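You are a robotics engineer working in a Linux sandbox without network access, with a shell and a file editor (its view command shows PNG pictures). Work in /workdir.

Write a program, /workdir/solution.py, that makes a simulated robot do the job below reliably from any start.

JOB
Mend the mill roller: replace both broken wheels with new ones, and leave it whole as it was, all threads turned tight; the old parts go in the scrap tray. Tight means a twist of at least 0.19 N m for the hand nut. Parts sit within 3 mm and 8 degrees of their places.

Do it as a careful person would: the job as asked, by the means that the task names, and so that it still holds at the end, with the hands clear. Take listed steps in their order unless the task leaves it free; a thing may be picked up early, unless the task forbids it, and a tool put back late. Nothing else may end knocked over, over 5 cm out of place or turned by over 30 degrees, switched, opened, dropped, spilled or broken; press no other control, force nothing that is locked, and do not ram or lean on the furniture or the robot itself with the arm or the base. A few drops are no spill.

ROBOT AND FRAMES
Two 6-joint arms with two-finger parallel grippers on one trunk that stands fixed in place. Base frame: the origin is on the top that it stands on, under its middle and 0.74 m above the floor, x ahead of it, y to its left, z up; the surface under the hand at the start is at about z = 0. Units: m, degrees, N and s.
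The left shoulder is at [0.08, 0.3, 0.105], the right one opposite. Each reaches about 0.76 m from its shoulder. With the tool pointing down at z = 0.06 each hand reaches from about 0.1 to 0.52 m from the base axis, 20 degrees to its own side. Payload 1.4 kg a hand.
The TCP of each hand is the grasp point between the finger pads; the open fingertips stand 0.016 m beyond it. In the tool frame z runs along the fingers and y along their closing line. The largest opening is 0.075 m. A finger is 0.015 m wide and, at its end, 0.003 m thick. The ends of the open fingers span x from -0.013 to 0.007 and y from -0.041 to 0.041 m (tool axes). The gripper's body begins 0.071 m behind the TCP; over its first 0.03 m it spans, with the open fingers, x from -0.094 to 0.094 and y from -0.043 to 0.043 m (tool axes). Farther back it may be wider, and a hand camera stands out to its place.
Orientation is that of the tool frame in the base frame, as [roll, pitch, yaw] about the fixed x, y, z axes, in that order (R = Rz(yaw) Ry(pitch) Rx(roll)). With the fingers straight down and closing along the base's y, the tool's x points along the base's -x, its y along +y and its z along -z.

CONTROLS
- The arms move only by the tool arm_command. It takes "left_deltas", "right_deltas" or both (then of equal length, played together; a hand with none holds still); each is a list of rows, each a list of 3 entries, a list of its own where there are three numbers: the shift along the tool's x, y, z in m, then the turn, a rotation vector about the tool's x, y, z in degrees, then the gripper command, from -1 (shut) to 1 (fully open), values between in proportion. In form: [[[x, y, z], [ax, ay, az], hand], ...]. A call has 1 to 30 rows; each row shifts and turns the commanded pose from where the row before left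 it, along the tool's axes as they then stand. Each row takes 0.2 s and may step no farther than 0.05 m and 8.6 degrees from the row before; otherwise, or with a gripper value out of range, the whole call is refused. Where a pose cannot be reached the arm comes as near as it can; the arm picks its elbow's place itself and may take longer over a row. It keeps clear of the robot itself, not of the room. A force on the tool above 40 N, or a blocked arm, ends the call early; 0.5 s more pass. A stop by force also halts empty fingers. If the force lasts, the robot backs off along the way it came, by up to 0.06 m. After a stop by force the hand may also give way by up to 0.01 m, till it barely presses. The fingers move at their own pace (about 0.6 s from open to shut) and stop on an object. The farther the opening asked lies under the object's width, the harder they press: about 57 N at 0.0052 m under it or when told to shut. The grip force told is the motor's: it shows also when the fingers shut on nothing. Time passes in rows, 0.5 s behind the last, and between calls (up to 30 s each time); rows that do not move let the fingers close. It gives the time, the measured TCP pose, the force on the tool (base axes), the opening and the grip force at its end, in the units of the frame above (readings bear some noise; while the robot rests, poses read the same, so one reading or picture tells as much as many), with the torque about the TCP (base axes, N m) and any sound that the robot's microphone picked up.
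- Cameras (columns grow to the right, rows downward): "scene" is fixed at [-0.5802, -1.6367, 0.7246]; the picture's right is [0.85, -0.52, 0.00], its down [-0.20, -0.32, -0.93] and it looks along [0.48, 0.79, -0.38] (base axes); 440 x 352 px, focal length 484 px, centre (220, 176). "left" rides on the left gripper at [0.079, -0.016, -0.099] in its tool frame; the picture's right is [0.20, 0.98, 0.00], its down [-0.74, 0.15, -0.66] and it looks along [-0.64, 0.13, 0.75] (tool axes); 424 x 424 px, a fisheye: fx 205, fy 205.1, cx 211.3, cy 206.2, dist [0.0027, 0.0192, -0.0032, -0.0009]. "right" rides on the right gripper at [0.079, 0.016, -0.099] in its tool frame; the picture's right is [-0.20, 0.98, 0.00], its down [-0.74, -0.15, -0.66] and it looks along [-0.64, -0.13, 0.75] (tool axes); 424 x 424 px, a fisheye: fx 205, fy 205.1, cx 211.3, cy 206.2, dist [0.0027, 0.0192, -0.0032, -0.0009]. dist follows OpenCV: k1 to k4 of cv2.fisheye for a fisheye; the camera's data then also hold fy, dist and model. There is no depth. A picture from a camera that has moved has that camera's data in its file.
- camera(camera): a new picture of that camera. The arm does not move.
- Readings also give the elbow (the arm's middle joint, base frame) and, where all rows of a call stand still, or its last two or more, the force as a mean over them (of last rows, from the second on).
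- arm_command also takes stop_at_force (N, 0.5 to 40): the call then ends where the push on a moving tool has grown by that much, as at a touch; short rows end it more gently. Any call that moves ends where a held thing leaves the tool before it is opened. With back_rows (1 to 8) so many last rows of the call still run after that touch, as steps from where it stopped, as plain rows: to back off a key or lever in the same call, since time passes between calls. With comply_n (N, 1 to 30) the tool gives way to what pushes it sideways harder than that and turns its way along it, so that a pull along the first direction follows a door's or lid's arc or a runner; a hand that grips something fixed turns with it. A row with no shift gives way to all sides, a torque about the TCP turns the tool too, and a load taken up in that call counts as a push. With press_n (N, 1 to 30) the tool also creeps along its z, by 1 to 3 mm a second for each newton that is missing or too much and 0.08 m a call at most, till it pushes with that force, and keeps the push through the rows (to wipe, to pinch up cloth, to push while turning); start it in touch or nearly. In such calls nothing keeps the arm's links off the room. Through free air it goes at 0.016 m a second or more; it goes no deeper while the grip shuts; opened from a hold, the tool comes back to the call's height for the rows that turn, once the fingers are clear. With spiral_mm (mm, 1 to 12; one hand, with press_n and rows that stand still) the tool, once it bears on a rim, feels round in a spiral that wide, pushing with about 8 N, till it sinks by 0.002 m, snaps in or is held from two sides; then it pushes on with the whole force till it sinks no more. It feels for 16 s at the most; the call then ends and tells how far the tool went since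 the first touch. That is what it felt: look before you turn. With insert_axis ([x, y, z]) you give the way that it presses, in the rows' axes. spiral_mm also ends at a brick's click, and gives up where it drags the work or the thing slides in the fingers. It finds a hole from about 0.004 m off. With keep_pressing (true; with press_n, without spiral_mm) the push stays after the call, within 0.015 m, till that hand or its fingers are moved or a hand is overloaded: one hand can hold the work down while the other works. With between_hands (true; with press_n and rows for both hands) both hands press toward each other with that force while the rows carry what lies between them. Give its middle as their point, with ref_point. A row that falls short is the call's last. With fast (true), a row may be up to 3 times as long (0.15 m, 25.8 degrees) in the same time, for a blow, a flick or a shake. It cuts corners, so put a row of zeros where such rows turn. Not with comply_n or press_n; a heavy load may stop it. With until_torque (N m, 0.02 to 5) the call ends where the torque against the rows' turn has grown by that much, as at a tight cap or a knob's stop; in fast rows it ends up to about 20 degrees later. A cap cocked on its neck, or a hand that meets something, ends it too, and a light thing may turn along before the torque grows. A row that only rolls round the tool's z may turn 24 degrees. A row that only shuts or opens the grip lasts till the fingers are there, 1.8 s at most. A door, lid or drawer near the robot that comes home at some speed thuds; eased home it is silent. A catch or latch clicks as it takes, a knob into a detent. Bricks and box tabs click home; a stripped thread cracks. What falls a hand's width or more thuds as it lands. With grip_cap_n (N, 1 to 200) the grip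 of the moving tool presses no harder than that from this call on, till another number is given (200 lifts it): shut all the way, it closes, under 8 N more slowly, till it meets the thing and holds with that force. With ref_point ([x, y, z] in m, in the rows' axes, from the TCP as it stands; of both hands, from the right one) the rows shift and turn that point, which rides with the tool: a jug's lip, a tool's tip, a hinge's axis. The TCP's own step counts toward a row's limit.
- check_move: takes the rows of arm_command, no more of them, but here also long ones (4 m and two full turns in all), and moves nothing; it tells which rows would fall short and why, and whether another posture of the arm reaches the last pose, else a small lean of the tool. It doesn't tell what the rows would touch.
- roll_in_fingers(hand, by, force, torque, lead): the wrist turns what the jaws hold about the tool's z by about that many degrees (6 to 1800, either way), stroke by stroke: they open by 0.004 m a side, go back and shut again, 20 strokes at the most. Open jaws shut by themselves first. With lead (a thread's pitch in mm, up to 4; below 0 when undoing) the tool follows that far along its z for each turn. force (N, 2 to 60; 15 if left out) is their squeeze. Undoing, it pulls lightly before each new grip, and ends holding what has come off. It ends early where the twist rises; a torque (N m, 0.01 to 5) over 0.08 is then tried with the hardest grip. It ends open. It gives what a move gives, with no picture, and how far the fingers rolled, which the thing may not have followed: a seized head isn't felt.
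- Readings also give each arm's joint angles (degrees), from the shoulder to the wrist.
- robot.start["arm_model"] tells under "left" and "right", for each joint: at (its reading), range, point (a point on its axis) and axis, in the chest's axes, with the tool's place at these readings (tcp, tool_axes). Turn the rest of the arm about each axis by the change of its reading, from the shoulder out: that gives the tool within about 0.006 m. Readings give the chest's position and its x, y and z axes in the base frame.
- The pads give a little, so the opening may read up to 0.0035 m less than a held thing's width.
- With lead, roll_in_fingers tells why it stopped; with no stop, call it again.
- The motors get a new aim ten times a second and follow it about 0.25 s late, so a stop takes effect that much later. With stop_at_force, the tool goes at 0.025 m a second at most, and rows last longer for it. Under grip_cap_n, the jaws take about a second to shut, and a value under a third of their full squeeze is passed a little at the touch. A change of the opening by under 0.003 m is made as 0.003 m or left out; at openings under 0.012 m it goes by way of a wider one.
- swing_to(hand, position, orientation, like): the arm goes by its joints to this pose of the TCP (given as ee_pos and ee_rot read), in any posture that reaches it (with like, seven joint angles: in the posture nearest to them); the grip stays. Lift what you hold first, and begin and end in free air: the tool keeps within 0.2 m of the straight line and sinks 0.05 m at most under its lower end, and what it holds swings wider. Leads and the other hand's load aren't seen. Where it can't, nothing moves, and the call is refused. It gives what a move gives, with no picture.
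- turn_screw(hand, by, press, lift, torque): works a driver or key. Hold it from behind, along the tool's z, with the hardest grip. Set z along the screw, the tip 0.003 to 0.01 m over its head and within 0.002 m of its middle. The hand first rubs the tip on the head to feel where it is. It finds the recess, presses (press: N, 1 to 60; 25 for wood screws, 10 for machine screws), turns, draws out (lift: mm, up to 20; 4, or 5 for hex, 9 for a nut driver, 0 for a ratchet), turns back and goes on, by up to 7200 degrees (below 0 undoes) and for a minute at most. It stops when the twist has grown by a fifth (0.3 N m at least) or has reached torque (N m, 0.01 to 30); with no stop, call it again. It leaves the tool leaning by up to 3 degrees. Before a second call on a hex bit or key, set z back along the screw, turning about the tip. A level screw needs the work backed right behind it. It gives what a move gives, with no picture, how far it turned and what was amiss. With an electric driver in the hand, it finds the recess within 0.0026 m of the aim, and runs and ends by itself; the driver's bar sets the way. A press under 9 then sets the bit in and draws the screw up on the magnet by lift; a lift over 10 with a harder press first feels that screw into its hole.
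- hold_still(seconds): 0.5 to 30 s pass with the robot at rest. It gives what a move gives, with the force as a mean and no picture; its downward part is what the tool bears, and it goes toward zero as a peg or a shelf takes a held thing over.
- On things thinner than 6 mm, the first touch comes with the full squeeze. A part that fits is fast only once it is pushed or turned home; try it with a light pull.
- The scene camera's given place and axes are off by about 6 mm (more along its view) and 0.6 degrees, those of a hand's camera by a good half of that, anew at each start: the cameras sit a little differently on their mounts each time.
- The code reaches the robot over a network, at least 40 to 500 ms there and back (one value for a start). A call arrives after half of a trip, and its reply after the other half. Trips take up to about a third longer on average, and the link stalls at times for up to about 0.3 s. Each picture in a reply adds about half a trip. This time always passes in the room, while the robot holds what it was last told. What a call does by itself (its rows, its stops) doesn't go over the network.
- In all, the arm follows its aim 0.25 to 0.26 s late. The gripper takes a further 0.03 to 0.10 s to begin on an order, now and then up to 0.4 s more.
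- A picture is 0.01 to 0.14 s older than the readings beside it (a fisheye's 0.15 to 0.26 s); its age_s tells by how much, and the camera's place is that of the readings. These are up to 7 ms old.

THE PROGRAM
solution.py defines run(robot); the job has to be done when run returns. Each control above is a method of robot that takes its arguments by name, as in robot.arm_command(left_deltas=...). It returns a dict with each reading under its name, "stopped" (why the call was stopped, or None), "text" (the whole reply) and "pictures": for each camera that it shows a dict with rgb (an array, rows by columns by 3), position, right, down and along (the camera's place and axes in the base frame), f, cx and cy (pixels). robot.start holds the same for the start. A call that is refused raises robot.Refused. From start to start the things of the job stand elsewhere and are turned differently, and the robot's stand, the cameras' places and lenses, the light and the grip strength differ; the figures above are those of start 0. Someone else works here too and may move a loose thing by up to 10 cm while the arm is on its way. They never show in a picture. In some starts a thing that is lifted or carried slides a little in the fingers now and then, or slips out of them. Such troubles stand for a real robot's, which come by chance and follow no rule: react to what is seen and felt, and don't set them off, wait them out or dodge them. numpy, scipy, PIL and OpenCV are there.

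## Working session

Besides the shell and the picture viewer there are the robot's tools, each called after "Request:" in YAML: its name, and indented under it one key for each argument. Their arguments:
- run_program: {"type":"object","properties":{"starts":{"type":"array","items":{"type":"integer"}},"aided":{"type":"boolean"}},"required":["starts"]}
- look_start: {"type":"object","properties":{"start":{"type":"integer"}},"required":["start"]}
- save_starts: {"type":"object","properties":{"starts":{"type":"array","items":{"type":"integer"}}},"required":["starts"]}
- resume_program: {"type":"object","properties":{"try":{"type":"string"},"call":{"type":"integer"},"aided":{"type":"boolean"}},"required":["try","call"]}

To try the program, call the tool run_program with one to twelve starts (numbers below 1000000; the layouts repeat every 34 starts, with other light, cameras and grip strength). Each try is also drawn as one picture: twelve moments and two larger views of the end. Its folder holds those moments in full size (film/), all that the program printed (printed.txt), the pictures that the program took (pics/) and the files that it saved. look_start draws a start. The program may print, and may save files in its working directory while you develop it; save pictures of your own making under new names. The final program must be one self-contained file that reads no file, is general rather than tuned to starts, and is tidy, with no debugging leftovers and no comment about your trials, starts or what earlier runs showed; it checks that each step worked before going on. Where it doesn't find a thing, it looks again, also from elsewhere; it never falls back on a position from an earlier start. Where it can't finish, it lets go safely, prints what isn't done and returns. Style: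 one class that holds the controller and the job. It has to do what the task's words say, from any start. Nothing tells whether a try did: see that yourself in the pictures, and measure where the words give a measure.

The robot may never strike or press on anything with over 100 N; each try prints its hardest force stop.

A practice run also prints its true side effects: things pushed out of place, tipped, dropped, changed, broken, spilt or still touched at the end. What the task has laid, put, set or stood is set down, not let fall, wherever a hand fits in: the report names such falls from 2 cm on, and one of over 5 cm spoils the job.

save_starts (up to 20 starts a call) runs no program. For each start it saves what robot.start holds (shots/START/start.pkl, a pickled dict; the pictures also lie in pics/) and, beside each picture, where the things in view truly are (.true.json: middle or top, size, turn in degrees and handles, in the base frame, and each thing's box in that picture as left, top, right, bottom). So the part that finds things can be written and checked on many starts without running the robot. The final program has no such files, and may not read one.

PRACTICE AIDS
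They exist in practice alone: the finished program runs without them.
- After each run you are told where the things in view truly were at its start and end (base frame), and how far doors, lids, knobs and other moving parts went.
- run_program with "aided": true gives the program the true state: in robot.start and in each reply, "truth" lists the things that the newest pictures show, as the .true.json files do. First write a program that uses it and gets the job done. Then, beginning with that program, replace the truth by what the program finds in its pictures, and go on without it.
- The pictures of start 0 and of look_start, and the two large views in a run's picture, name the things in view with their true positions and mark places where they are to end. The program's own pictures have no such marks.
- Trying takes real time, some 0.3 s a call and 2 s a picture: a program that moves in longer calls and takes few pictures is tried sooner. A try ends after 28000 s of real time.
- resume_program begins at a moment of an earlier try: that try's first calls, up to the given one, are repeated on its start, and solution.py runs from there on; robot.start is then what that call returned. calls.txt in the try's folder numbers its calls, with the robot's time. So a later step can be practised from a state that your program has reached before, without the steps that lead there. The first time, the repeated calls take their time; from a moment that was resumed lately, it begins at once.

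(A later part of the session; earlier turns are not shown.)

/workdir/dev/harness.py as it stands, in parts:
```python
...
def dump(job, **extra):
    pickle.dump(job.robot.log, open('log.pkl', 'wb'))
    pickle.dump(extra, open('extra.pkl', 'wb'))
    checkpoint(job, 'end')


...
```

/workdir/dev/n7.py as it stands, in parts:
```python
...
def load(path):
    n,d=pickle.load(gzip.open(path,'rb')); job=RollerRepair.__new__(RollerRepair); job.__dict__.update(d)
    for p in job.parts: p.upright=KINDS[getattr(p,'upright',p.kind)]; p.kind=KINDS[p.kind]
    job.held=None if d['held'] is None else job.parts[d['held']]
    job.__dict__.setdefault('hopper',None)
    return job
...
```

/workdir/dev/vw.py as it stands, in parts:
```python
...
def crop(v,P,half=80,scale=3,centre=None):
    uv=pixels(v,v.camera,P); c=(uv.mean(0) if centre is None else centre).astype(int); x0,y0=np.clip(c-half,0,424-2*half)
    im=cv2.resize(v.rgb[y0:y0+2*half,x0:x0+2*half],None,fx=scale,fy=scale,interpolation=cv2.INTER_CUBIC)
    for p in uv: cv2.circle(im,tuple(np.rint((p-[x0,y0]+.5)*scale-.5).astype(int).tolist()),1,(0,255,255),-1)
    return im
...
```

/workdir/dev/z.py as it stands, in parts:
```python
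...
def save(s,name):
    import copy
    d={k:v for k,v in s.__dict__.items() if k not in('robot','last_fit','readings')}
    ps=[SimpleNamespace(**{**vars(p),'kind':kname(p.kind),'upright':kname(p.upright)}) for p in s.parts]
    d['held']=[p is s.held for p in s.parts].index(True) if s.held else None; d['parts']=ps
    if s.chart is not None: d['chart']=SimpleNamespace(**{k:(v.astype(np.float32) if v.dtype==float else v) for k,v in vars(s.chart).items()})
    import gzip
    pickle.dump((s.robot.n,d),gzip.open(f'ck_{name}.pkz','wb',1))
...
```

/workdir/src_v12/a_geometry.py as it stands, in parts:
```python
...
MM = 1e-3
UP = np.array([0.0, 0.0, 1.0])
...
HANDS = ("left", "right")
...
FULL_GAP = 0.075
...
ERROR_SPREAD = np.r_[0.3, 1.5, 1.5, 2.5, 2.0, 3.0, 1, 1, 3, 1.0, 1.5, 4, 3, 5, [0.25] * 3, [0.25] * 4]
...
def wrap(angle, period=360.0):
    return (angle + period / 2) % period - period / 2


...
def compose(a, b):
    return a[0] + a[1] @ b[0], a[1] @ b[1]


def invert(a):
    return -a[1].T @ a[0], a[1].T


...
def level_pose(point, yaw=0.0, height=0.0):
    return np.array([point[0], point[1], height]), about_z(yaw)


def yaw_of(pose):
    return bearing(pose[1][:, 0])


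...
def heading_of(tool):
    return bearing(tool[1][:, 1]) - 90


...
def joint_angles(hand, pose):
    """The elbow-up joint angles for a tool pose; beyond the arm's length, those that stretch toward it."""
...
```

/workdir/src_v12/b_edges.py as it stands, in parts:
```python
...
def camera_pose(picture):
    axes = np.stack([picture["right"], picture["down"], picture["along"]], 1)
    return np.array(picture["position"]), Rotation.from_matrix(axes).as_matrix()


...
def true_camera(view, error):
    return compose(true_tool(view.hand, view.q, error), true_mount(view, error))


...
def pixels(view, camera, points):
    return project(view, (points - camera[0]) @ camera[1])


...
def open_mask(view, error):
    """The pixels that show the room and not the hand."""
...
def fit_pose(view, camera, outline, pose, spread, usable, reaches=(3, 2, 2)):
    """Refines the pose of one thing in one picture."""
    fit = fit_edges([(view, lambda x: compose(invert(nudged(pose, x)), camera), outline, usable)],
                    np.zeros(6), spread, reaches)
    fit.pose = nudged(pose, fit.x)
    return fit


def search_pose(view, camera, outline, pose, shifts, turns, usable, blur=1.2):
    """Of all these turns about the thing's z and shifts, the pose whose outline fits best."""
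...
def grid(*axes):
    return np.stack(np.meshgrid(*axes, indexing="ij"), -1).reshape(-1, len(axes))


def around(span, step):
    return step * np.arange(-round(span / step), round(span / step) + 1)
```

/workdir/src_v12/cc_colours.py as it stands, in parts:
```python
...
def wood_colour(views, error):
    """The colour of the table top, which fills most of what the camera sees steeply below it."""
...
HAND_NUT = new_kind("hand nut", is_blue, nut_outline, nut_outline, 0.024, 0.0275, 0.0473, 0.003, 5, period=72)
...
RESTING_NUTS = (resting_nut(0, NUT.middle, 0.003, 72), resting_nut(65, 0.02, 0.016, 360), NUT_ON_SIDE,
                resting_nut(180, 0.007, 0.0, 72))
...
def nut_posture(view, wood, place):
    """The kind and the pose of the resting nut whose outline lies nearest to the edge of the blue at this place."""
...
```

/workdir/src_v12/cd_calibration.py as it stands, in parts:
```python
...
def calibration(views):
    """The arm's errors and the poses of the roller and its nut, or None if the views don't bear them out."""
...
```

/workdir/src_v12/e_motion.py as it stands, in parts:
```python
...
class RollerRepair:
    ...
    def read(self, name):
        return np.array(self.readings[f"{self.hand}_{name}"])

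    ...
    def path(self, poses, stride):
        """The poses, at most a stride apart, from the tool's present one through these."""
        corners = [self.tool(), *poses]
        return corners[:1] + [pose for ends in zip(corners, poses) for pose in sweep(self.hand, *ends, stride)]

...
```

View /workdir/pics/m.png

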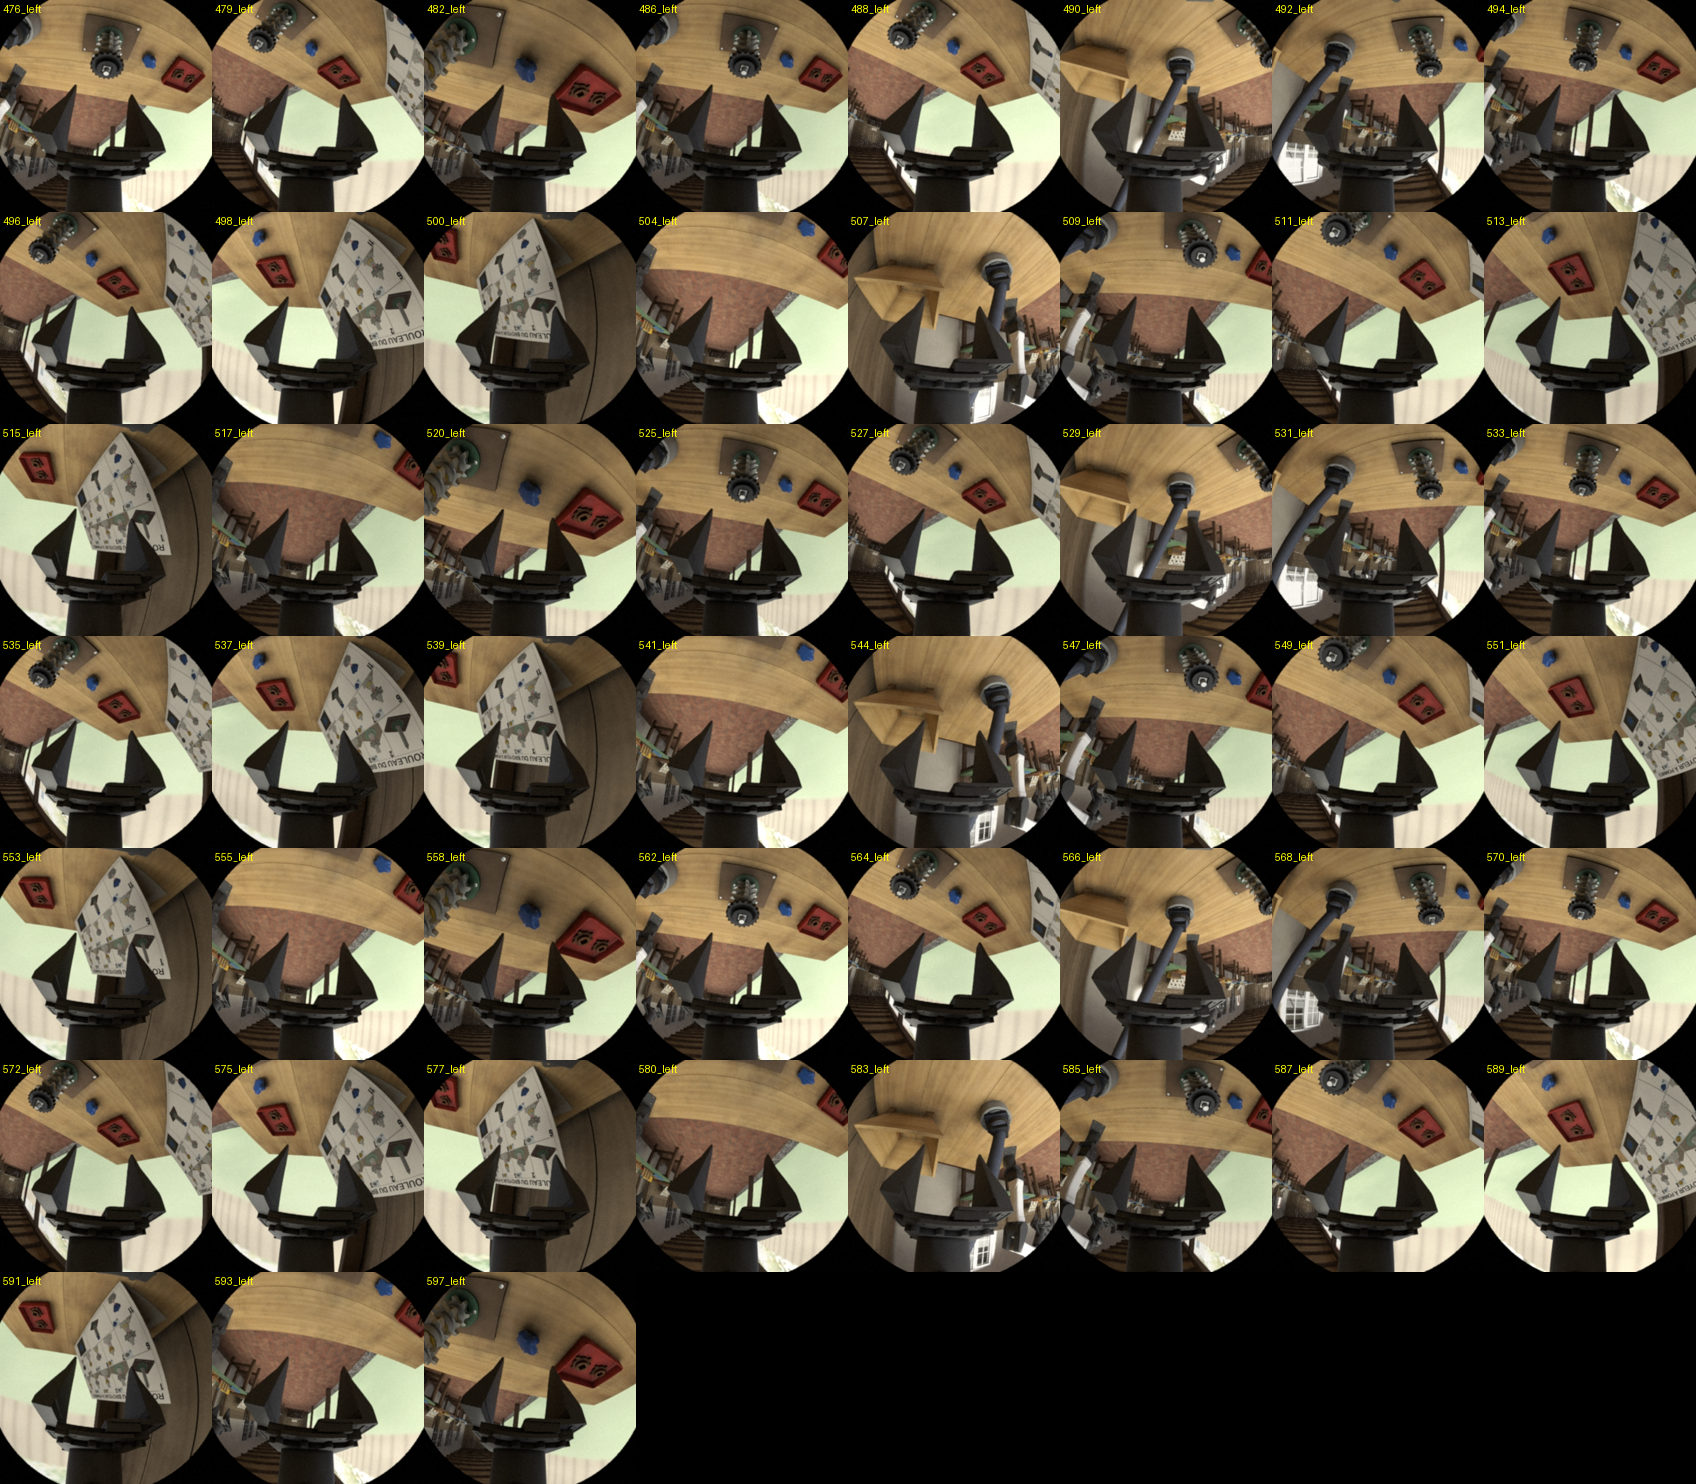

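```bash
cd /workdir && cat src/e_motion.py; cat runs/069_start34002/pics/482_left.json; cat dev/n7.py | head -30; ls runs/069_start34002/pics | head -40 | tr '\n' ' '
```

```text
# ---------------------------------------------------------------- the controller and the job

LIFT = 0.06
NEAREST = 0.125
SURVEYS = ((0.16, 0), (0.24, 15), (0.13, -15), (0.2, 0))
HOVER = STUD_TOP + 0.012
ENTRY = SHAFT_TOP + 0.004
REGRASP = 30
GRIP_FORCE = 40
NUT_FORCE = 30
PIVOT_FORCE = 6
ROLL_OVER = np.array([-0.035, 0, -0.02])
NUT_OPENING = 0.062
STROKES = 150
KNOCKS = 4
TIGHT = 0.45


class RollerRepair:
    """Does the job with one arm (self.hand), which it drives in true poses.

    A step that went wrong but can be tried again raises InterruptedError, one that can't RuntimeError.
    """

    def __init__(self, robot):
        self.robot = robot
        self.readings = robot.start
        self.arms = {}
        for self.hand in HANDS:
            mount = compose(invert(self.reading()), camera_pose(robot.start["pictures"][self.hand]))
            self.arms[self.hand] = SimpleNamespace(gap=FULL_GAP, mount=mount, error=0 * ERROR_SPREAD)
        self.roller = self.tray = self.hopper = self.chart = self.wood = self.held = None
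        self.parts = [new_part(kind, seat) for kind, seat in PILE]
        self.parts += [new_part(NEW_WHEEL, seat) for kind, seat in reversed(PILE) if kind is OLD_WHEEL]
        self.barred, self.mirages, self.knocks = [], [], 0

    # ------------------------------------------------------------ motion

    @property
    def arm(self):
        return self.arms[self.hand]

    def read(self, name):
        return np.array(self.readings[f"{self.hand}_{name}"])

    def reading(self):
        return self.read("ee_pos"), Rotation.from_euler("xyz", self.read("ee_rot"), degrees=True).as_matrix()

    def tool(self):
        """The tool's true pose, as far as the calibration knows it."""
        return true_tool(self.hand, joint_angles(self.hand, self.reading()), self.arm.error)

    def motor_pose(self, pose):
        """What the readings show when the tool truly has this pose."""
        return arm_chain(self.hand, motor_angles(self.hand, pose, self.arm.error))[3]

    def rows(self, steps):
        grip = float(np.clip(2 * self.arm.gap / FULL_GAP - 1, -1, 1))
        return [[list(map(float, shift)), list(map(float, spin)), grip] for shift, spin in steps]

    def send(self, steps, **options):
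        """Plays (shift, turn) steps with the present opening; tells why they were stopped, if so."""
        rows = self.rows(steps)
        for first in range(0, len(rows), 30):
            self.readings = self.robot.arm_command(**{f"{self.hand}_deltas": rows[first:first + 30]}, **options)
            stopped = self.readings["stopped"]
            if self.held and ("left the tool" in (stopped or "") or self.read("finger_gap") < 0.024):
                self.lose(self.held, "slipped out of the fingers")
            if stopped:
                return stopped
        return None

    def lose(self, part, how):
        """Notes that a part is not where it was thought to be, so that it will be looked for."""
        place = compose(self.tool(), part.hold)[0] if part is self.held else part.pose[0]
        if not part.exact:
            self.mirages.append(place)
        self.held, part.pose, part.last_place = None, None, place * [1, 1, 0]
        part.kind = part.upright if part.kind.tilt else part.kind
        raise InterruptedError(f"the {part.kind.name} {how}")

    def path(self, poses, stride):
        """The poses, at most a stride apart, from the tool's present one through these."""
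        corners = [self.tool(), *poses]
        return corners[:1] + [pose for ends in zip(corners, poses) for pose in sweep(self.hand, *ends, stride)]

    def steps(self, poses, stride=0.03):
        path = [self.reading()] + [self.motor_pose(pose) for pose in self.path(poses, stride)[1:]]
        moves = [compose(invert(before), after) for before, after in zip(path, path[1:])]
        return [(shift, turn_vector(spin)) for shift, spin in moves]

    def move(self, *poses, stride=0.03, rest=0):
        """Moves through the poses, then stands still for rest rows; backs out if something holds the arm."""
        path = self.path(poses, stride)
        stopped = self.send(self.steps(poses, stride) + [STILL] * rest)
        out_of_reach = any("out of reach" in key for key in self.readings)
        if stopped or apart(self.tool(), poses[-1])[0] > (0.008 if out_of_reach else 0.025):
            self.barred.append(poses[-1])
            self.knocks += bool(stopped)
            if stopped or not out_of_reach:
                passed = path[:max(1, np.argmin([apart(self.tool(), pose)[0] for pose in path]))]
                self.send(self.steps(passed[:-7:-1], stride))
            if stopped and self.knocks >= KNOCKS:
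                raise RuntimeError("the arm keeps meeting something")
            raise InterruptedError(stopped or "the arm does not get to a pose")

    def rise(self, pose, height, **options):
        """Goes straight up from a pose; on the last stretch the hand leans outward if its joints need that."""
        upright = [shifted(pose, (height - HOVER + ENTRY) * UP)] if height > HOVER - ENTRY else []
        self.move(*upright, self.eased(shifted(pose, height * UP)), **options)

    def settle(self, pose, tolerance=0.5 * MM, tries=3):
        """Takes out what friction and sag leave between the tool and the pose, unless something is in the way."""
        for _ in range(tries):
            distance, angle = apart(self.tool(), pose)
            if distance < tolerance and angle < tolerance / MM or np.linalg.norm(self.read("force")) > 16:
                break
            self.move(pose, rest=1)

    def press(self, force, rows=8, poses=(), **options):
        """Creeps straight down until the tool bears on something with this force, also on its way through poses."""
        way = compose(invert(self.reading()), self.motor_pose(shifted(self.tool(), -0.02 * UP)))[0]
        axis = (way / np.linalg.norm(way)).tolist()
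        self.send(self.steps(poses) + [STILL] * rows, press_n=force, insert_axis=axis, **options)

    def fingers(self, gap, force=200):
        self.arm.gap = min(gap, FULL_GAP)
        self.send([STILL] * 2, grip_cap_n=force)
        return float(self.read("finger_gap"))

    def eased(self, pose):
        """The pose, leaning outward by as little more as the arm's joints allow."""
        outward = about_z(azimuth(self.hand, pose[0]))
        poses = [(pose[0], outward @ about_y(-lean) @ outward.T @ pose[1]) for lean in range(0, 50, 2)]
        return max(poses, key=lambda leaning: min(4, joint_margin(motor_angles(self.hand, leaning, self.arm.error))))

    def perch(self, direction, radius, height, roll=0, lean=15):
        """A pose in the air, given round the arm's foot."""
        return self.eased((FOOT[self.hand] + about_z(direction) @ [radius, 0, height],
                           about_z(direction) @ about_y(-lean) @ about_z(roll) @ POINT_DOWN))

    # ------------------------------------------------------------ keeping clear

    def flat_blocks(self):
        return POLE + [block(self.roller, 0.003, PLATE[2], PLATE[:2]),
                       *(block(level_pose(FOOT[hand]), 0.012, 0.005, (0.036, 0.1)) for hand in HANDS)]

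    def blocks(self, spare=()):
        """The known obstacles, without the parts or the roller that are to be touched."""
        def counts(thing):
            return not any(thing is other for other in spare)

        blocks = self.flat_blocks()
        blocks += [block(level_pose(FOOT[hand]), *(0.052, 0.145) if hand == self.hand else (0.08, 1.0))
                   for hand in HANDS]
        if counts(self.roller):
            blocks += [block(self.roller, *size) for size in BARE_ROLLER]
        if self.tray is not None:
            blocks += tray_walls(self.tray)
        if self.hopper is not None:
            blocks += [block(self.hopper, 0.01, HOPPER[1], [HOPPER[0] - 0.015] * 2)]
        return blocks + [block(part.pose, part.kind.radius, part.pose[0][2] + part.kind.height) for part in self.parts
                         if part.pose is not None and part is not self.held and counts(part)
                         and (counts(self.roller) or not self.is_mounted(part))]

    def is_mounted(self, part):
        return (part is not self.held and part.pose is not None
                and np.linalg.norm((part.pose[0] - self.roller[0])[:2]) < 0.008)

    def is_seated(self, part):
        return self.is_mounted(part) and part.pose[0][2] < part.seat + 0.004

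    def risk(self, pose, blocks, gap=None, berth=0.025):
        """Grows as the arm comes near its joint limits, itself, known obstacles or big unknown things."""
        q = motor_angles(self.hand, pose, self.arm.error)
        margin = joint_margin(q)
        if margin < 1:
            return math.inf
        gap = self.read("finger_gap") if gap is None else gap
        finger = FINGER_SPHERES + [0, gap / 2, 0, 0]
        spheres = [[*self.arm.mount[0], CAMERA_RADIUS], *BODY_SPHERES, *finger, *finger * [1, -1, 1, 1]]
        if self.held:
            points = ring(self.held.kind.radius - 0.004, 8)[0] + 0.004 * UP
            spheres += [[*self.held.hold[0] + self.held.hold[1] @ point, 0.004] for point in points]
        spheres, links = np.array(spheres), link_points(self.hand, q)
        points = np.concatenate([pose[0] + spheres[:, :3] @ pose[1].T, links])
        radii = np.r_[spheres[:, 3], [LINK_RADIUS] * len(links)]
        over_table = (points[:, 2] - radii)[:1 + len(BODY_SPHERES)].min()
        known = min((block_distances(points, blocks) - radii).min(), over_table)
        unknown = (chart_value(self.chart, self.chart.open, points) - radii
                   - np.interp(points[:, 2] - radii / 2, *OVERHANG)).min()
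        own = own_clearance(self.hand, q, gap)
        barred = any(distance < 0.02 and angle < 12 for distance, angle in map(partial(apart, pose), self.barred))
        return (max(0, 8 - margin) ** 2 / 16 + (max(0, berth - known) / 0.01) ** 2 + max(0, 5 - known / MM) ** 2
                + max(0, 1 - unknown / 0.02) ** 2 + 4 * max(0, -4 - unknown / 0.01) ** 2
                + 2 * max(0, 2.5 - own / 0.01) ** 2 + 50 * barred + 1000 * (known < 0 or own < 0.003))

    def paced(self, poses, blocks):
        """The way through these poses, in short steps where there is little room: a fast arm strays from it."""
        path = self.path(poses, 0.03)
        strides = [0.01 if self.risk(pose, blocks) > 2 else 0.03 for pose in path]
        return [pose for k in range(1, len(path))
                for pose in sweep(self.hand, path[k - 1], path[k], min(strides[k - 1:k + 2]))]

    def travel(self, goal, rest=2):
        """Goes to the goal by the quickest of the safe ways over a few poses above its ends and its middle."""
        nodes, blocks = [self.tool(), goal], self.blocks()
        for pose in nodes[:2]:
            direction, radius = azimuth(self.hand, pose[0]), np.linalg.norm((pose[0] - FOOT[self.hand])[:2])
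            nodes += [shifted(pose, rise * UP) for rise in (0.05, 0.215 - pose[0][2]) if rise > 0.02]
            nodes += [self.perch(direction, reach, height)
                      for reach in (0.17, 0.3, min(radius, 0.42)) for height in (0.13, 0.235)]
        direct = self.path([goal], 0.01)
        halfway = direct[len(direct) // 2]
        nodes += [self.eased(shifted(halfway, (height - halfway[0][2]) * UP)) for height in (0.13, 0.215)]
        nodes = nodes[:2] + [pose for pose in nodes[2:] if self.risk(pose, blocks) < 1000]

        def least(a, b):
            distance, angle = apart(nodes[a], nodes[b])
            return max(distance / 0.03, angle / 7.5)

        queue, done = [(0.0, 0.0, True, [0])], set()
        while queue:
            _, cost, checked, path = heapq.heappop(queue)
            if path[-1] in done:
                continue
            if not checked:
                poses = sweep(self.hand, nodes[path[-2]], nodes[path[-1]], 0.02)
                cost += sum(0.67 + 2 * self.risk(pose, blocks, berth=0.04) for pose in poses) + 0.5
                cost += sum(2 * edge_risk(pose[0]) for pose in poses if self.held)
                if cost < math.inf:
                    heapq.heappush(queue, (cost + least(path[-1], 1), cost, True, path))
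            elif path[-1] == 1:
                return self.move(*self.paced([nodes[index] for index in path[1:]], blocks), rest=rest)
            else:
                done.add(path[-1])
                for index in set(range(len(nodes))) - done:
                    bound = cost + least(path[-1], index) + least(index, 1)
                    heapq.heappush(queue, (bound, cost, False, path + [index]))
        raise InterruptedError("no way leads to a pose")

    def strain(self, pose, blocks, gap, lift):
        """How bad a place to work at this is, with the way up from it."""
        roll = wrap(heading_of(pose) - azimuth(self.hand, pose[0]))
        if abs(roll) > 115:
            return math.inf
        risks = [self.risk(shifted(pose, rise * UP), blocks, gap) for rise in (0, lift / 2, lift)]
        return (roll / 40) ** 2 + risks[0] + max(risks[1:])
{"position": [0.2124, 0.2834, 0.1715], "right": [0.3517, 0.9334, -0.0721], "down": [0.587, -0.1598, 0.7937], "along": [0.7293, -0.3214, -0.604], "f": 205.0, "cx": 211.3, "cy": 206.2, "fy": 205.1, "dist": [0.0027, 0.0192, -0.0032, -0.0009], "model": "fisheye", "age_s": 0.219}import sys,gzip
exec(open('/workdir/dev/off.py').read().split("if __name__")[0])
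def kname(k): return k.name+(' %d'%k.tilt if k.tilt else '')+(' F' if k is FALLEN_WHEEL else '')
KINDS={kname(k):k for k in (NEW_WHEEL,OLD_WHEEL,FALLEN_WHEEL,RING,DRIVE_GEAR,HAND_NUT,UPTURNED_GEAR,UPTURNED_WHEEL,*RESTING_NUTS[1:])}
def load(path):
    n,d=pickle.load(gzip.open(path,'rb')); job=RollerRepair.__new__(RollerRepair); job.__dict__.update(d)
    for p in job.parts: p.upright=KINDS[getattr(p,'upright',p.kind)]; p.kind=KINDS[p.kind]
    job.held=None if d['held'] is None else job.parts[d['held']]
    job.__dict__.setdefault('hopper',None)
    return job
def terms(self,pose,blocks,gap):
    q = motor_angles(self.hand, pose, self.arm.error)
    margin = joint_margin(q)
    if q is None: return None
    shoulder, elbow, wrist, read = arm_chain(self.hand, q)
    centres = read[0] + SELF_SPHERES[:, :3] * [1, INWARD[self.hand], 1] @ read[1].T
    own = (np.linalg.norm(centres - np.linspace(shoulder, elbow, 14)[:, None], axis=-1) - SELF_SPHERES[:, 3]).min()
    return q,margin,own/MM,self.risk(pose,blocks,gap)
if __name__=='__main__':
  job=load('/workdir/runs/024_start41/ck_remove0_42.pkz')
  az=azimuth(job.hand,job.roller[0]); print(az,np.linalg.norm(job.roller[0]-FOOT[job.hand]))
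  blocks=job.blocks([job.roller])
  for lean in (0,10,15,20,25,30,35,40):
    print('lean',lean)
    for roll in range(-90,91,15):
        g=grasp(HAND_NUT,level_pose(job.roller[0],az+roll,NUT_SEAT),az+roll,lean)
        t=[terms(job,shifted(g,r*UP),blocks,NUT_OPENING) for r in (0,0.018)]
        print('  ',roll,*[('q %s m %.0f own %.0f risk %.1f'%x if x else None) for x in t])
000_left.json 000_left.png 000_right.json 000_right.png 000_scene.json 000_scene.png 013_right.json 013_right.png 015_left.json 015_left.png 020_left.json 020_left.png 023_left.json 023_left.png 025_left.json 025_left.png 028_left.json 028_left.png 030_left.json 030_left.png 033_left.json 033_left.png 035_left.json 035_left.png 038_left.json 038_left.png 040_left.json 040_left.png 043_left.json 043_left.png 045_left.json 045_left.png 048_left.json 048_left.png 050_left.json 050_left.png 053_left.json 053_left.png 055_left.json 055_left.png 
```

```bash
cd /workdir && cat src/cd_calibration.py; python3 - <<'E'
from PIL import Image
im=Image.new('RGB',(1600,400))
for i,n in enumerate((482,520,558,597)):
    t=Image.open(f'runs/069_start34002/pics/{n}_left.png').convert('RGB').crop((170,98,250,178)).resize((400,400),Image.LANCZOS)
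    im.paste(t,(400*i,0))
im.save('pics/m.png')
E
```

```text
# ---------------------------------------------------------------- calibration

def seated_nuts(view, error):
    """Yields the poses of knobs that are seen at the height of the roller's hand nut."""
    camera, usable = true_camera(view, error), open_mask(view, error)
    blue = usable & is_blue(tints(view, wood_colour([view], error)))
    for contour in cv2.findContours(blue.astype(np.uint8), cv2.RETR_EXTERNAL, cv2.CHAIN_APPROX_NONE)[0]:
        rim = on_level(view, camera, contour[:, 0], NUT_SEAT + 0.022)
        middle, radius = cv2.minEnclosingCircle((rim[:, :2] / MM).astype(np.float32))
        if 16 < radius < 45 and len(rim) > 40:
            for height in (0, -0.02, 0.02):
                start = on_level(view, camera, pixels(view, camera, np.r_[MM * np.array(middle), NUT_SEAT + 0.022]),
                                 NUT_SEAT + 0.022 + height)
                pose = search_pose(view, camera, nut_outline, level_pose(start, 0, NUT_SEAT + height),
                                   MM * grid(around(9, 1.5), around(9, 1.5), around(7, 7)), around(36, 6), usable)
                fit = fit_pose(view, camera, nut_outline, pose, [5, 5, 10, 2, 2, 5], usable)
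                if fit.share > 0.6 and fit.good > 25:
                    yield fit.pose
                    break


def mount_error(views):
    """How the camera truly sits, from the open fingers, which stand alike in all the views."""
    view = SimpleNamespace(**{**vars(views[0]), "rgb": np.median([view.rgb for view in views], axis=0)})
    shifts = MM * grid(around(9, 1), around(9, 1), around(18, 3))
    seen = search_pose(view, view.mount, finger_outline, level_pose((0, 0)), shifts, [0], lens_mask(view))
    sight = (view, lambda x: true_mount(view, x), finger_outline, lens_mask(view))
    error = 0 * ERROR_SPREAD
    error[11:14] = -seen[0] / MM
    return fit_edges([sight], error, ERROR_SPREAD, (3, 2, 2), 0 * error).x, sight


def calibration(views):
    """The arm's errors and the poses of the roller and its nut, or None if the views don't bear them out."""
    error, finger_sight = mount_error(views)
    nut = next(seated_nuts(views[0], error), None)
    if nut is None:
        return None
    masks = [open_mask(view, error) for view in views]
    shifts = MM * grid(around(24, 4), around(24, 4), around(12, 12))
    stand = search_pose(views[0], true_camera(views[0], error), stand_outline, level_pose(nut[0]), shifts,
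                        around(88, 4), masks[0], blur=2)

    def stand_at(x):
        return nudged(levelled(stand, 0.0), np.r_[x[21:24], 0, 0, x[24]])

    def nut_at(x):
        return compose(stand_at(x), (MM * x[25:28] + NUT_SEAT * UP, about_z(x[28])))

    def sights(place, outline, count):
        return [(view, lambda x, view=view: compose(invert(place(x)), true_camera(view, x)), outline, mask)
                for view, mask in zip(views[:count], masks)]

    x = np.r_[error, 0, 0, stand[0][2] / MM, np.zeros(5)]
    offset = compose(invert(nut_at(x)), nut)
    x[25:] = *(offset[0] / MM), yaw_of(offset)
    prior = np.r_[np.zeros(28), x[28]]
    spread = np.r_[ERROR_SPREAD, 50, 50, 0.1, 10, 0.1, 0.1, 0.1, 10]
    for count, reaches in ((1, (6, 5, 3)), (4, (8, 6, 4)), (len(views), (8, 5, 3, 2))):
        fit = fit_edges([finger_sight, *sights(stand_at, stand_outline, count), *sights(nut_at, nut_outline, count)],
                        x, spread, reaches, prior)
        x = fit.x
    if min(fit.shares.get(tag, 0) for tag in ("plate", "flange", "nut")) < 0.6:
        return None
    return x[:21], levelled(stand_at(x), 0.0), levelled(nut_at(x), NUT_SEAT)
```

View /workdir/pics/m.png

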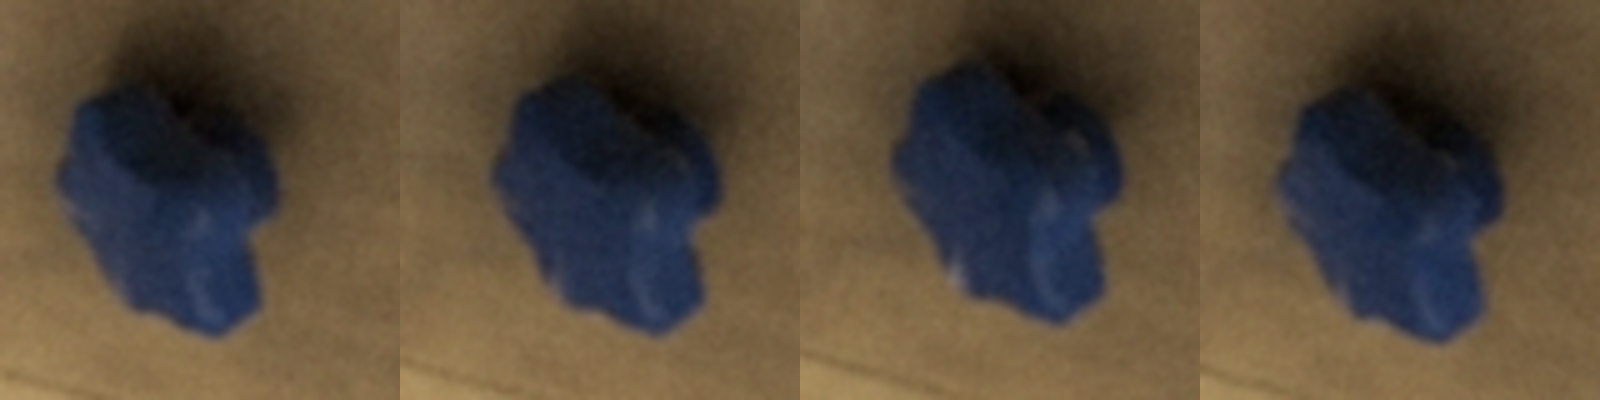

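```bash
cd /workdir && cat > dev/views.py <<'E'
import sys,glob,os,json,pickle
src=''.join(open(f).read() for f in sorted(glob.glob(os.environ.get('SRC','/workdir/src')+'/*.py'))); exec(src)
from PIL import Image
def picture(run,n,hand):
    p=json.load(open(f'{run}/pics/{n:03d}_{hand}.json')); p['rgb']=np.array(Image.open(f'{run}/pics/{n:03d}_{hand}.png').convert('RGB')); return p
def mkview(run,n,hand,mount,error,gap=FULL_GAP):
    p=picture(run,n,hand)
    q=joint_angles(hand,compose(camera_pose(p),invert(mount)))
    v=SimpleNamespace(hand=hand,q=q,mount=mount,gap=gap,rgb=p['rgb'],dist=np.array(p['dist']),centre=np.array([p['cx'],p['cy']]),focal=np.array([p['f'],p['fy']]))
    v.camera,v.usable=true_camera(v,error),open_mask(v,error); return v
def numbers(run,hand): return sorted(int(os.path.basename(f).split('_')[0]) for f in glob.glob(f'{run}/pics/*_{hand}.png'))
def setup(run):
    cache=f'/tmp/cal_{os.path.basename(run)}.pkl'
    if os.path.exists(cache): return pickle.load(open(cache,'rb'))
    hand=max(HANDS,key=lambda h:len(numbers(run,h)))
    import gzip
    for f in sorted(glob.glob('/workdir/runs/061_*/ck_end.pkz')):
        d=pickle.load(gzip.open(f,'rb'))[1]; mount=d['arms'][hand].mount; break
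    ns=numbers(run,hand)
    for first in range(1,6):
        views=[mkview(run,n,hand,mount,0*ERROR_SPREAD) for n in ns[first:first+9]]
        if abs(wrap(heading_of(compose(views[1].camera,invert(mount)))-heading_of(compose(views[0].camera,invert(mount))))-45)>8: continue
        found=calibration([views[i] for i in (0,1,4,3,2,5,6,7,8)])
        if found: break
    out=SimpleNamespace(hand=hand,mount=mount,error=found[0],roller=found[1],wood=wood_colour(views,found[0]))
    pickle.dump(out,open(cache,'wb')); return out
E
cat > /tmp/n1.py <<'E'
exec(open('/workdir/dev/views.py').read())
run='/workdir/runs/069_start34002'; s=setup(run); print(s.roller[0],s.error.round(1))
tiles=[]
for n in (482,520,558,597):
    v=mkview(run,n,s.hand,s.mount,s.error,HAND_NUT.opening)
    place=np.array([0.308,0.233,0])
    k,p=nut_posture(v,s.wood,place); print(n,'posture',k.tilt,p[0].round(4),yaw_of(p))
    row=[]
    for kind in RESTING_NUTS:
        shifts = MM * grid(around(15, 1.5), around(15, 1.5), [0])
        pose = search_pose(v, v.camera, kind.outline, level_pose(place), shifts, around(kind.period/2,6), v.usable)
        f = fit_pose(v, v.camera, kind.outline, pose, (3, 3, 3, 1, 1, 3), v.usable)
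        print('   ',kind.tilt,f.pose[0].round(4),round(yaw_of(f.pose)),'share %.2f good %d'%(f.share,f.good))
        cam=compose(invert(f.pose),v.camera); uv=pixels(v,cam,kind.outline(cam[0]).points)
        c=np.rint(pixels(v,v.camera,place+0.02*UP)).astype(int)
        t=cv2.resize(np.clip(v.rgb[c[1]-35:c[1]+35,c[0]-35:c[0]+35]*1.6,0,255).astype(np.uint8),None,fx=5,fy=5,interpolation=cv2.INTER_CUBIC)
        for u in uv: cv2.circle(t,tuple(np.rint((u-c+35.5)*5).astype(int).tolist()),2,(255,255,0),-1)
        row.append(t)
    tiles.append(np.hstack(row))
Image.fromarray(np.vstack(tiles[:2])).save('/workdir/pics/m.png')
E
python3 /tmp/n1.py
```

```text
[0.20500336 0.16110499 0.        ] [-0.  -0.6 -0.4 -3.   0.1 -3.5 -0.   0.   5.1  0.1 -0.3  1.   2.7  2.4
 -0.2  0.1 -0.2 -0.2  0.2 -0.  -0.4]
482 posture 90 [ 0.3135  0.2313 -0.0007] -82.27309270439625
    0 [0.3188 0.2357 0.0004] 29 share 0.40 good 40
    65 [0.3126 0.2382 0.0031] 92 share 0.30 good 35
    90 [ 0.3139  0.2308 -0.0016] -82 share 0.44 good 47
    180 [0.3238 0.2319 0.    ] 6 share 0.27 good 29
520 posture 90 [ 0.3137  0.2321 -0.0008] -79.25651814530065
    0 [ 0.3197  0.2361 -0.0006] 33 share 0.34 good 34
    65 [0.312  0.2398 0.0035] 88 share 0.28 good 33
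    90 [ 0.3141  0.2319 -0.0014] -79 share 0.43 good 46
    180 [0.3217 0.2341 0.0023] 13 share 0.22 good 24
558 posture 90 [3.138e-01 2.320e-01 2.000e-04] -77.58517734540351
    0 [ 0.3201  0.2354 -0.0012] 33 share 0.35 good 35
    65 [0.3119 0.2384 0.0021] 94 share 0.30 good 35
    90 [0.3124 0.2335 0.0029] -76 share 0.36 good 38
    180 [0.3226 0.2338 0.0017] 14 share 0.30 good 33
597 posture 90 [ 0.314   0.2316 -0.0008] -81.19922761873708
    0 [0.3188 0.236  0.0005] 31 share 0.38 good 39
    65 [0.3118 0.2387 0.0028] 93 share 0.32 good 37
    90 [ 0.3144  0.2313 -0.0015] -81 share 0.37 good 43
    180 [0.3229 0.2337 0.0018] 16 share 0.36 good 39
```

View /workdir/pics/m.png

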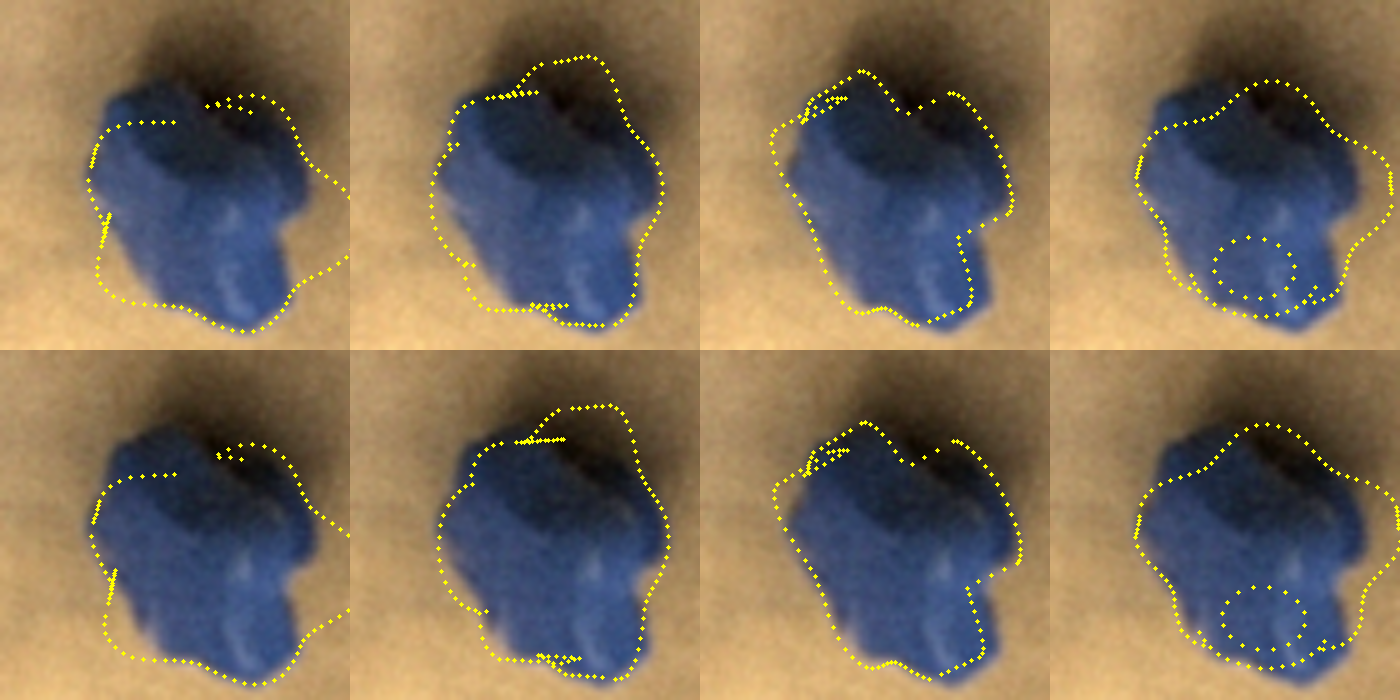

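```bash
cd /workdir && cat > /tmp/n2.py <<'E'
exec(open('/workdir/dev/views.py').read())
run='/workdir/runs/069_start34002'; s=setup(run)
tiles=[]
for n in (482,520):
    v=mkview(run,n,s.hand,s.mount,s.error,HAND_NUT.opening)
    place=np.array([0.312,0.233,0])
    row=[]
    for tilt in (55,65,75,105,115):
        o=partial(tilted_nut_outline,tilt=tilt,height=0.02)
        shifts = MM * grid(around(15, 1.5), around(15, 1.5), [0])
        best=None
        for y0 in range(0,360,30):
            pose = search_pose(v, v.camera, o, level_pose(place,y0), shifts, around(15,5), v.usable)
            f = fit_pose(v, v.camera, o, pose, (3, 3, 3, 1, 1, 3), v.usable)
            if best is None or f.good>best.good: best=f
        f=best
        print('   ',tilt,f.pose[0].round(4),round(yaw_of(f.pose)),'share %.2f good %d'%(f.share,f.good))
        cam=compose(invert(f.pose),v.camera); uv=pixels(v,cam,o(cam[0]).points)
        c=np.rint(pixels(v,v.camera,place+0.02*UP)).astype(int)
        t=cv2.resize(np.clip(v.rgb[c[1]-32:c[1]+32,c[0]-32:c[0]+32]*1.6,0,255).astype(np.uint8),None,fx=5,fy=5,interpolation=cv2.INTER_CUBIC)
        for u in uv: cv2.circle(t,tuple(np.rint((u-c+32.5)*5).astype(int).tolist()),2,(255,255,0),-1)
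        row.append(t)
    tiles.append(np.hstack(row))
Image.fromarray(np.vstack(tiles[:2])).save('/workdir/pics/m.png')
E
python3 /tmp/n2.py; grep -l "hand nut [0-9]" runs/*/trace.txt | tr '\n' ' '
```

```text
    55 [0.3111 0.242  0.003 ] 48 share 0.35 good 42
    65 [0.3082 0.2326 0.001 ] -138 share 0.31 good 36
    75 [0.3165 0.242  0.0012] 77 share 0.33 good 39
    105 [0.3124 0.232  0.0045] -66 share 0.40 good 47
    115 [ 0.3185  0.2357 -0.0011] 53 share 0.33 good 35
    55 [0.3139 0.232  0.0011] -119 share 0.38 good 41
    65 [0.3181 0.231  0.0021] -74 share 0.33 good 36
    75 [ 0.3194  0.2333 -0.0036] 17 share 0.39 good 43
    105 [0.3125 0.2327 0.0044] -63 share 0.37 good 43
    115 [ 0.3198  0.229  -0.0017] 104 share 0.32 good 37
runs/019_start0/trace.txt runs/022_start1/trace.txt runs/022_start10/trace.txt runs/022_start13/trace.txt runs/022_start18/trace.txt runs/022_start2/trace.txt runs/022_start25/trace.txt runs/022_start27/trace.txt runs/022_start41/trace.txt runs/024_start10/trace.txt runs/024_start11/trace.txt runs/024_start13/trace.txt runs/024_start16/trace.txt runs/024_start18/trace.txt runs/024_start2/trace.txt runs/024_start20/trace.txt runs/024_start25/trace.txt runs/024_start3/trace.txt runs/024_start32/trace.txt runs/024_start41/trace.txt runs/024_start5/trace.txt runs/026_start109/trace.txt runs/026_start39/trace.txt runs/026_start42/trace.txt runs/026_start43/trace.txt runs/026_start44/trace.txt runs/026_start46/trace.txt runs/026_start48/trace.txt runs/026_start51/trace.txt runs/026_start58/trace.txt runs/026_start60/trace.txt runs/026_start61/trace.txt runs/026_start66/trace.txt runs/027_start46/trace.txt runs/028_start46/trace.txt runs/029_start46/trace.txt runs/030_start46/trace.txt runs/031_start342/trace.txt runs/031_start343/trace.txt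 runs/031_start347/trace.txt runs/031_start351/trace.txt runs/031_start353/trace.txt runs/031_start356/trace.txt runs/031_start358/trace.txt runs/031_start359/trace.txt runs/031_start360/trace.txt runs/031_start362/trace.txt runs/031_start365/trace.txt runs/031_start371/trace.txt runs/033_start416/trace.txt runs/033_start417/trace.txt runs/033_start418/trace.txt runs/033_start420/trace.txt runs/033_start422/trace.txt runs/033_start425/trace.txt runs/033_start426/trace.txt runs/033_start432/trace.txt runs/033_start434/trace.txt runs/033_start435/trace.txt runs/033_start440/trace.txt runs/037_start478/trace.txt runs/037_start484/trace.txt runs/037_start487/trace.txt runs/037_start490/trace.txt runs/037_start492/trace.txt runs/037_start493/trace.txt runs/037_start494/trace.txt runs/037_start496/trace.txt runs/037_start500/trace.txt runs/037_start503/trace.txt runs/037_start508/trace.txt runs/053_start680/trace.txt runs/053_start681/trace.txt runs/053_start682/trace.txt runs/053_start683/trace.txt runs/053_start685/trace.txt runs/053_start688/trace.txt runs/053_start689/trace.txt runs/053_start691/trace.txt runs/053_start694/trace.txt runs/053_start697/trace.txt runs/053_start698/trace.txt runs/053_start707/trace.txt runs/054_start684/trace.txt runs/054_start686/trace.txt runs/054_start687/trace.txt runs/054_start690/trace.txt runs/054_start692/trace.txt runs/054_start693/trace.txt runs/054_start695/trace.txt runs/054_start696/trace.txt runs/054_start699/trace.txt runs/054_start700/trace.txt runs/054_start701/trace.txt runs/054_start702/trace.txt runs/055_start703/trace.txt runs/055_start704/trace.txt runs/055_start705/trace.txt runs/055_start706/trace.txt runs/055_start708/trace.txt runs/055_start709/trace.txt runs/055_start710/trace.txt runs/055_start711/trace.txt runs/055_start712/trace.txt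 runs/055_start713/trace.txt runs/056_start687/trace.txt runs/056_start690/trace.txt runs/056_start705/trace.txt runs/056_start708/trace.txt runs/056_start710/trace.txt runs/056_start711/trace.txt runs/057_start850/trace.txt runs/057_start851/trace.txt runs/057_start852/trace.txt runs/057_start853/trace.txt runs/057_start854/trace.txt runs/057_start855/trace.txt runs/057_start856/trace.txt runs/057_start858/trace.txt runs/057_start859/trace.txt runs/057_start860/trace.txt runs/057_start861/trace.txt runs/058_start874/trace.txt runs/058_start875/trace.txt runs/058_start876/trace.txt runs/058_start877/trace.txt runs/058_start878/trace.txt runs/058_start879/trace.txt runs/058_start880/trace.txt runs/058_start881/trace.txt runs/058_start882/trace.txt runs/058_start883/trace.txt runs/058_start891/trace.txt runs/058_start894/trace.txt runs/059_start862/trace.txt runs/059_start863/trace.txt runs/059_start864/trace.txt runs/059_start865/trace.txt runs/059_start866/trace.txt runs/059_start867/trace.txt runs/060_start1020/trace.txt runs/060_start1021/trace.txt runs/060_start1022/trace.txt runs/060_start1023/trace.txt runs/060_start1024/trace.txt runs/060_start1025/trace.txt runs/060_start1026/trace.txt runs/060_start1028/trace.txt runs/060_start1029/trace.txt runs/060_start1030/trace.txt runs/060_start1031/trace.txt runs/060_start1033/trace.txt runs/061_start1032/trace.txt runs/061_start1034/trace.txt runs/061_start1035/trace.txt runs/061_start1036/trace.txt runs/061_start1037/trace.txt runs/061_start1038/trace.txt runs/061_start1039/trace.txt runs/061_start1040/trace.txt runs/061_start1041/trace.txt runs/061_start1048/trace.txt runs/061_start1056/trace.txt runs/061_start1061/trace.txt runs/063_start1053/trace.txt 
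```

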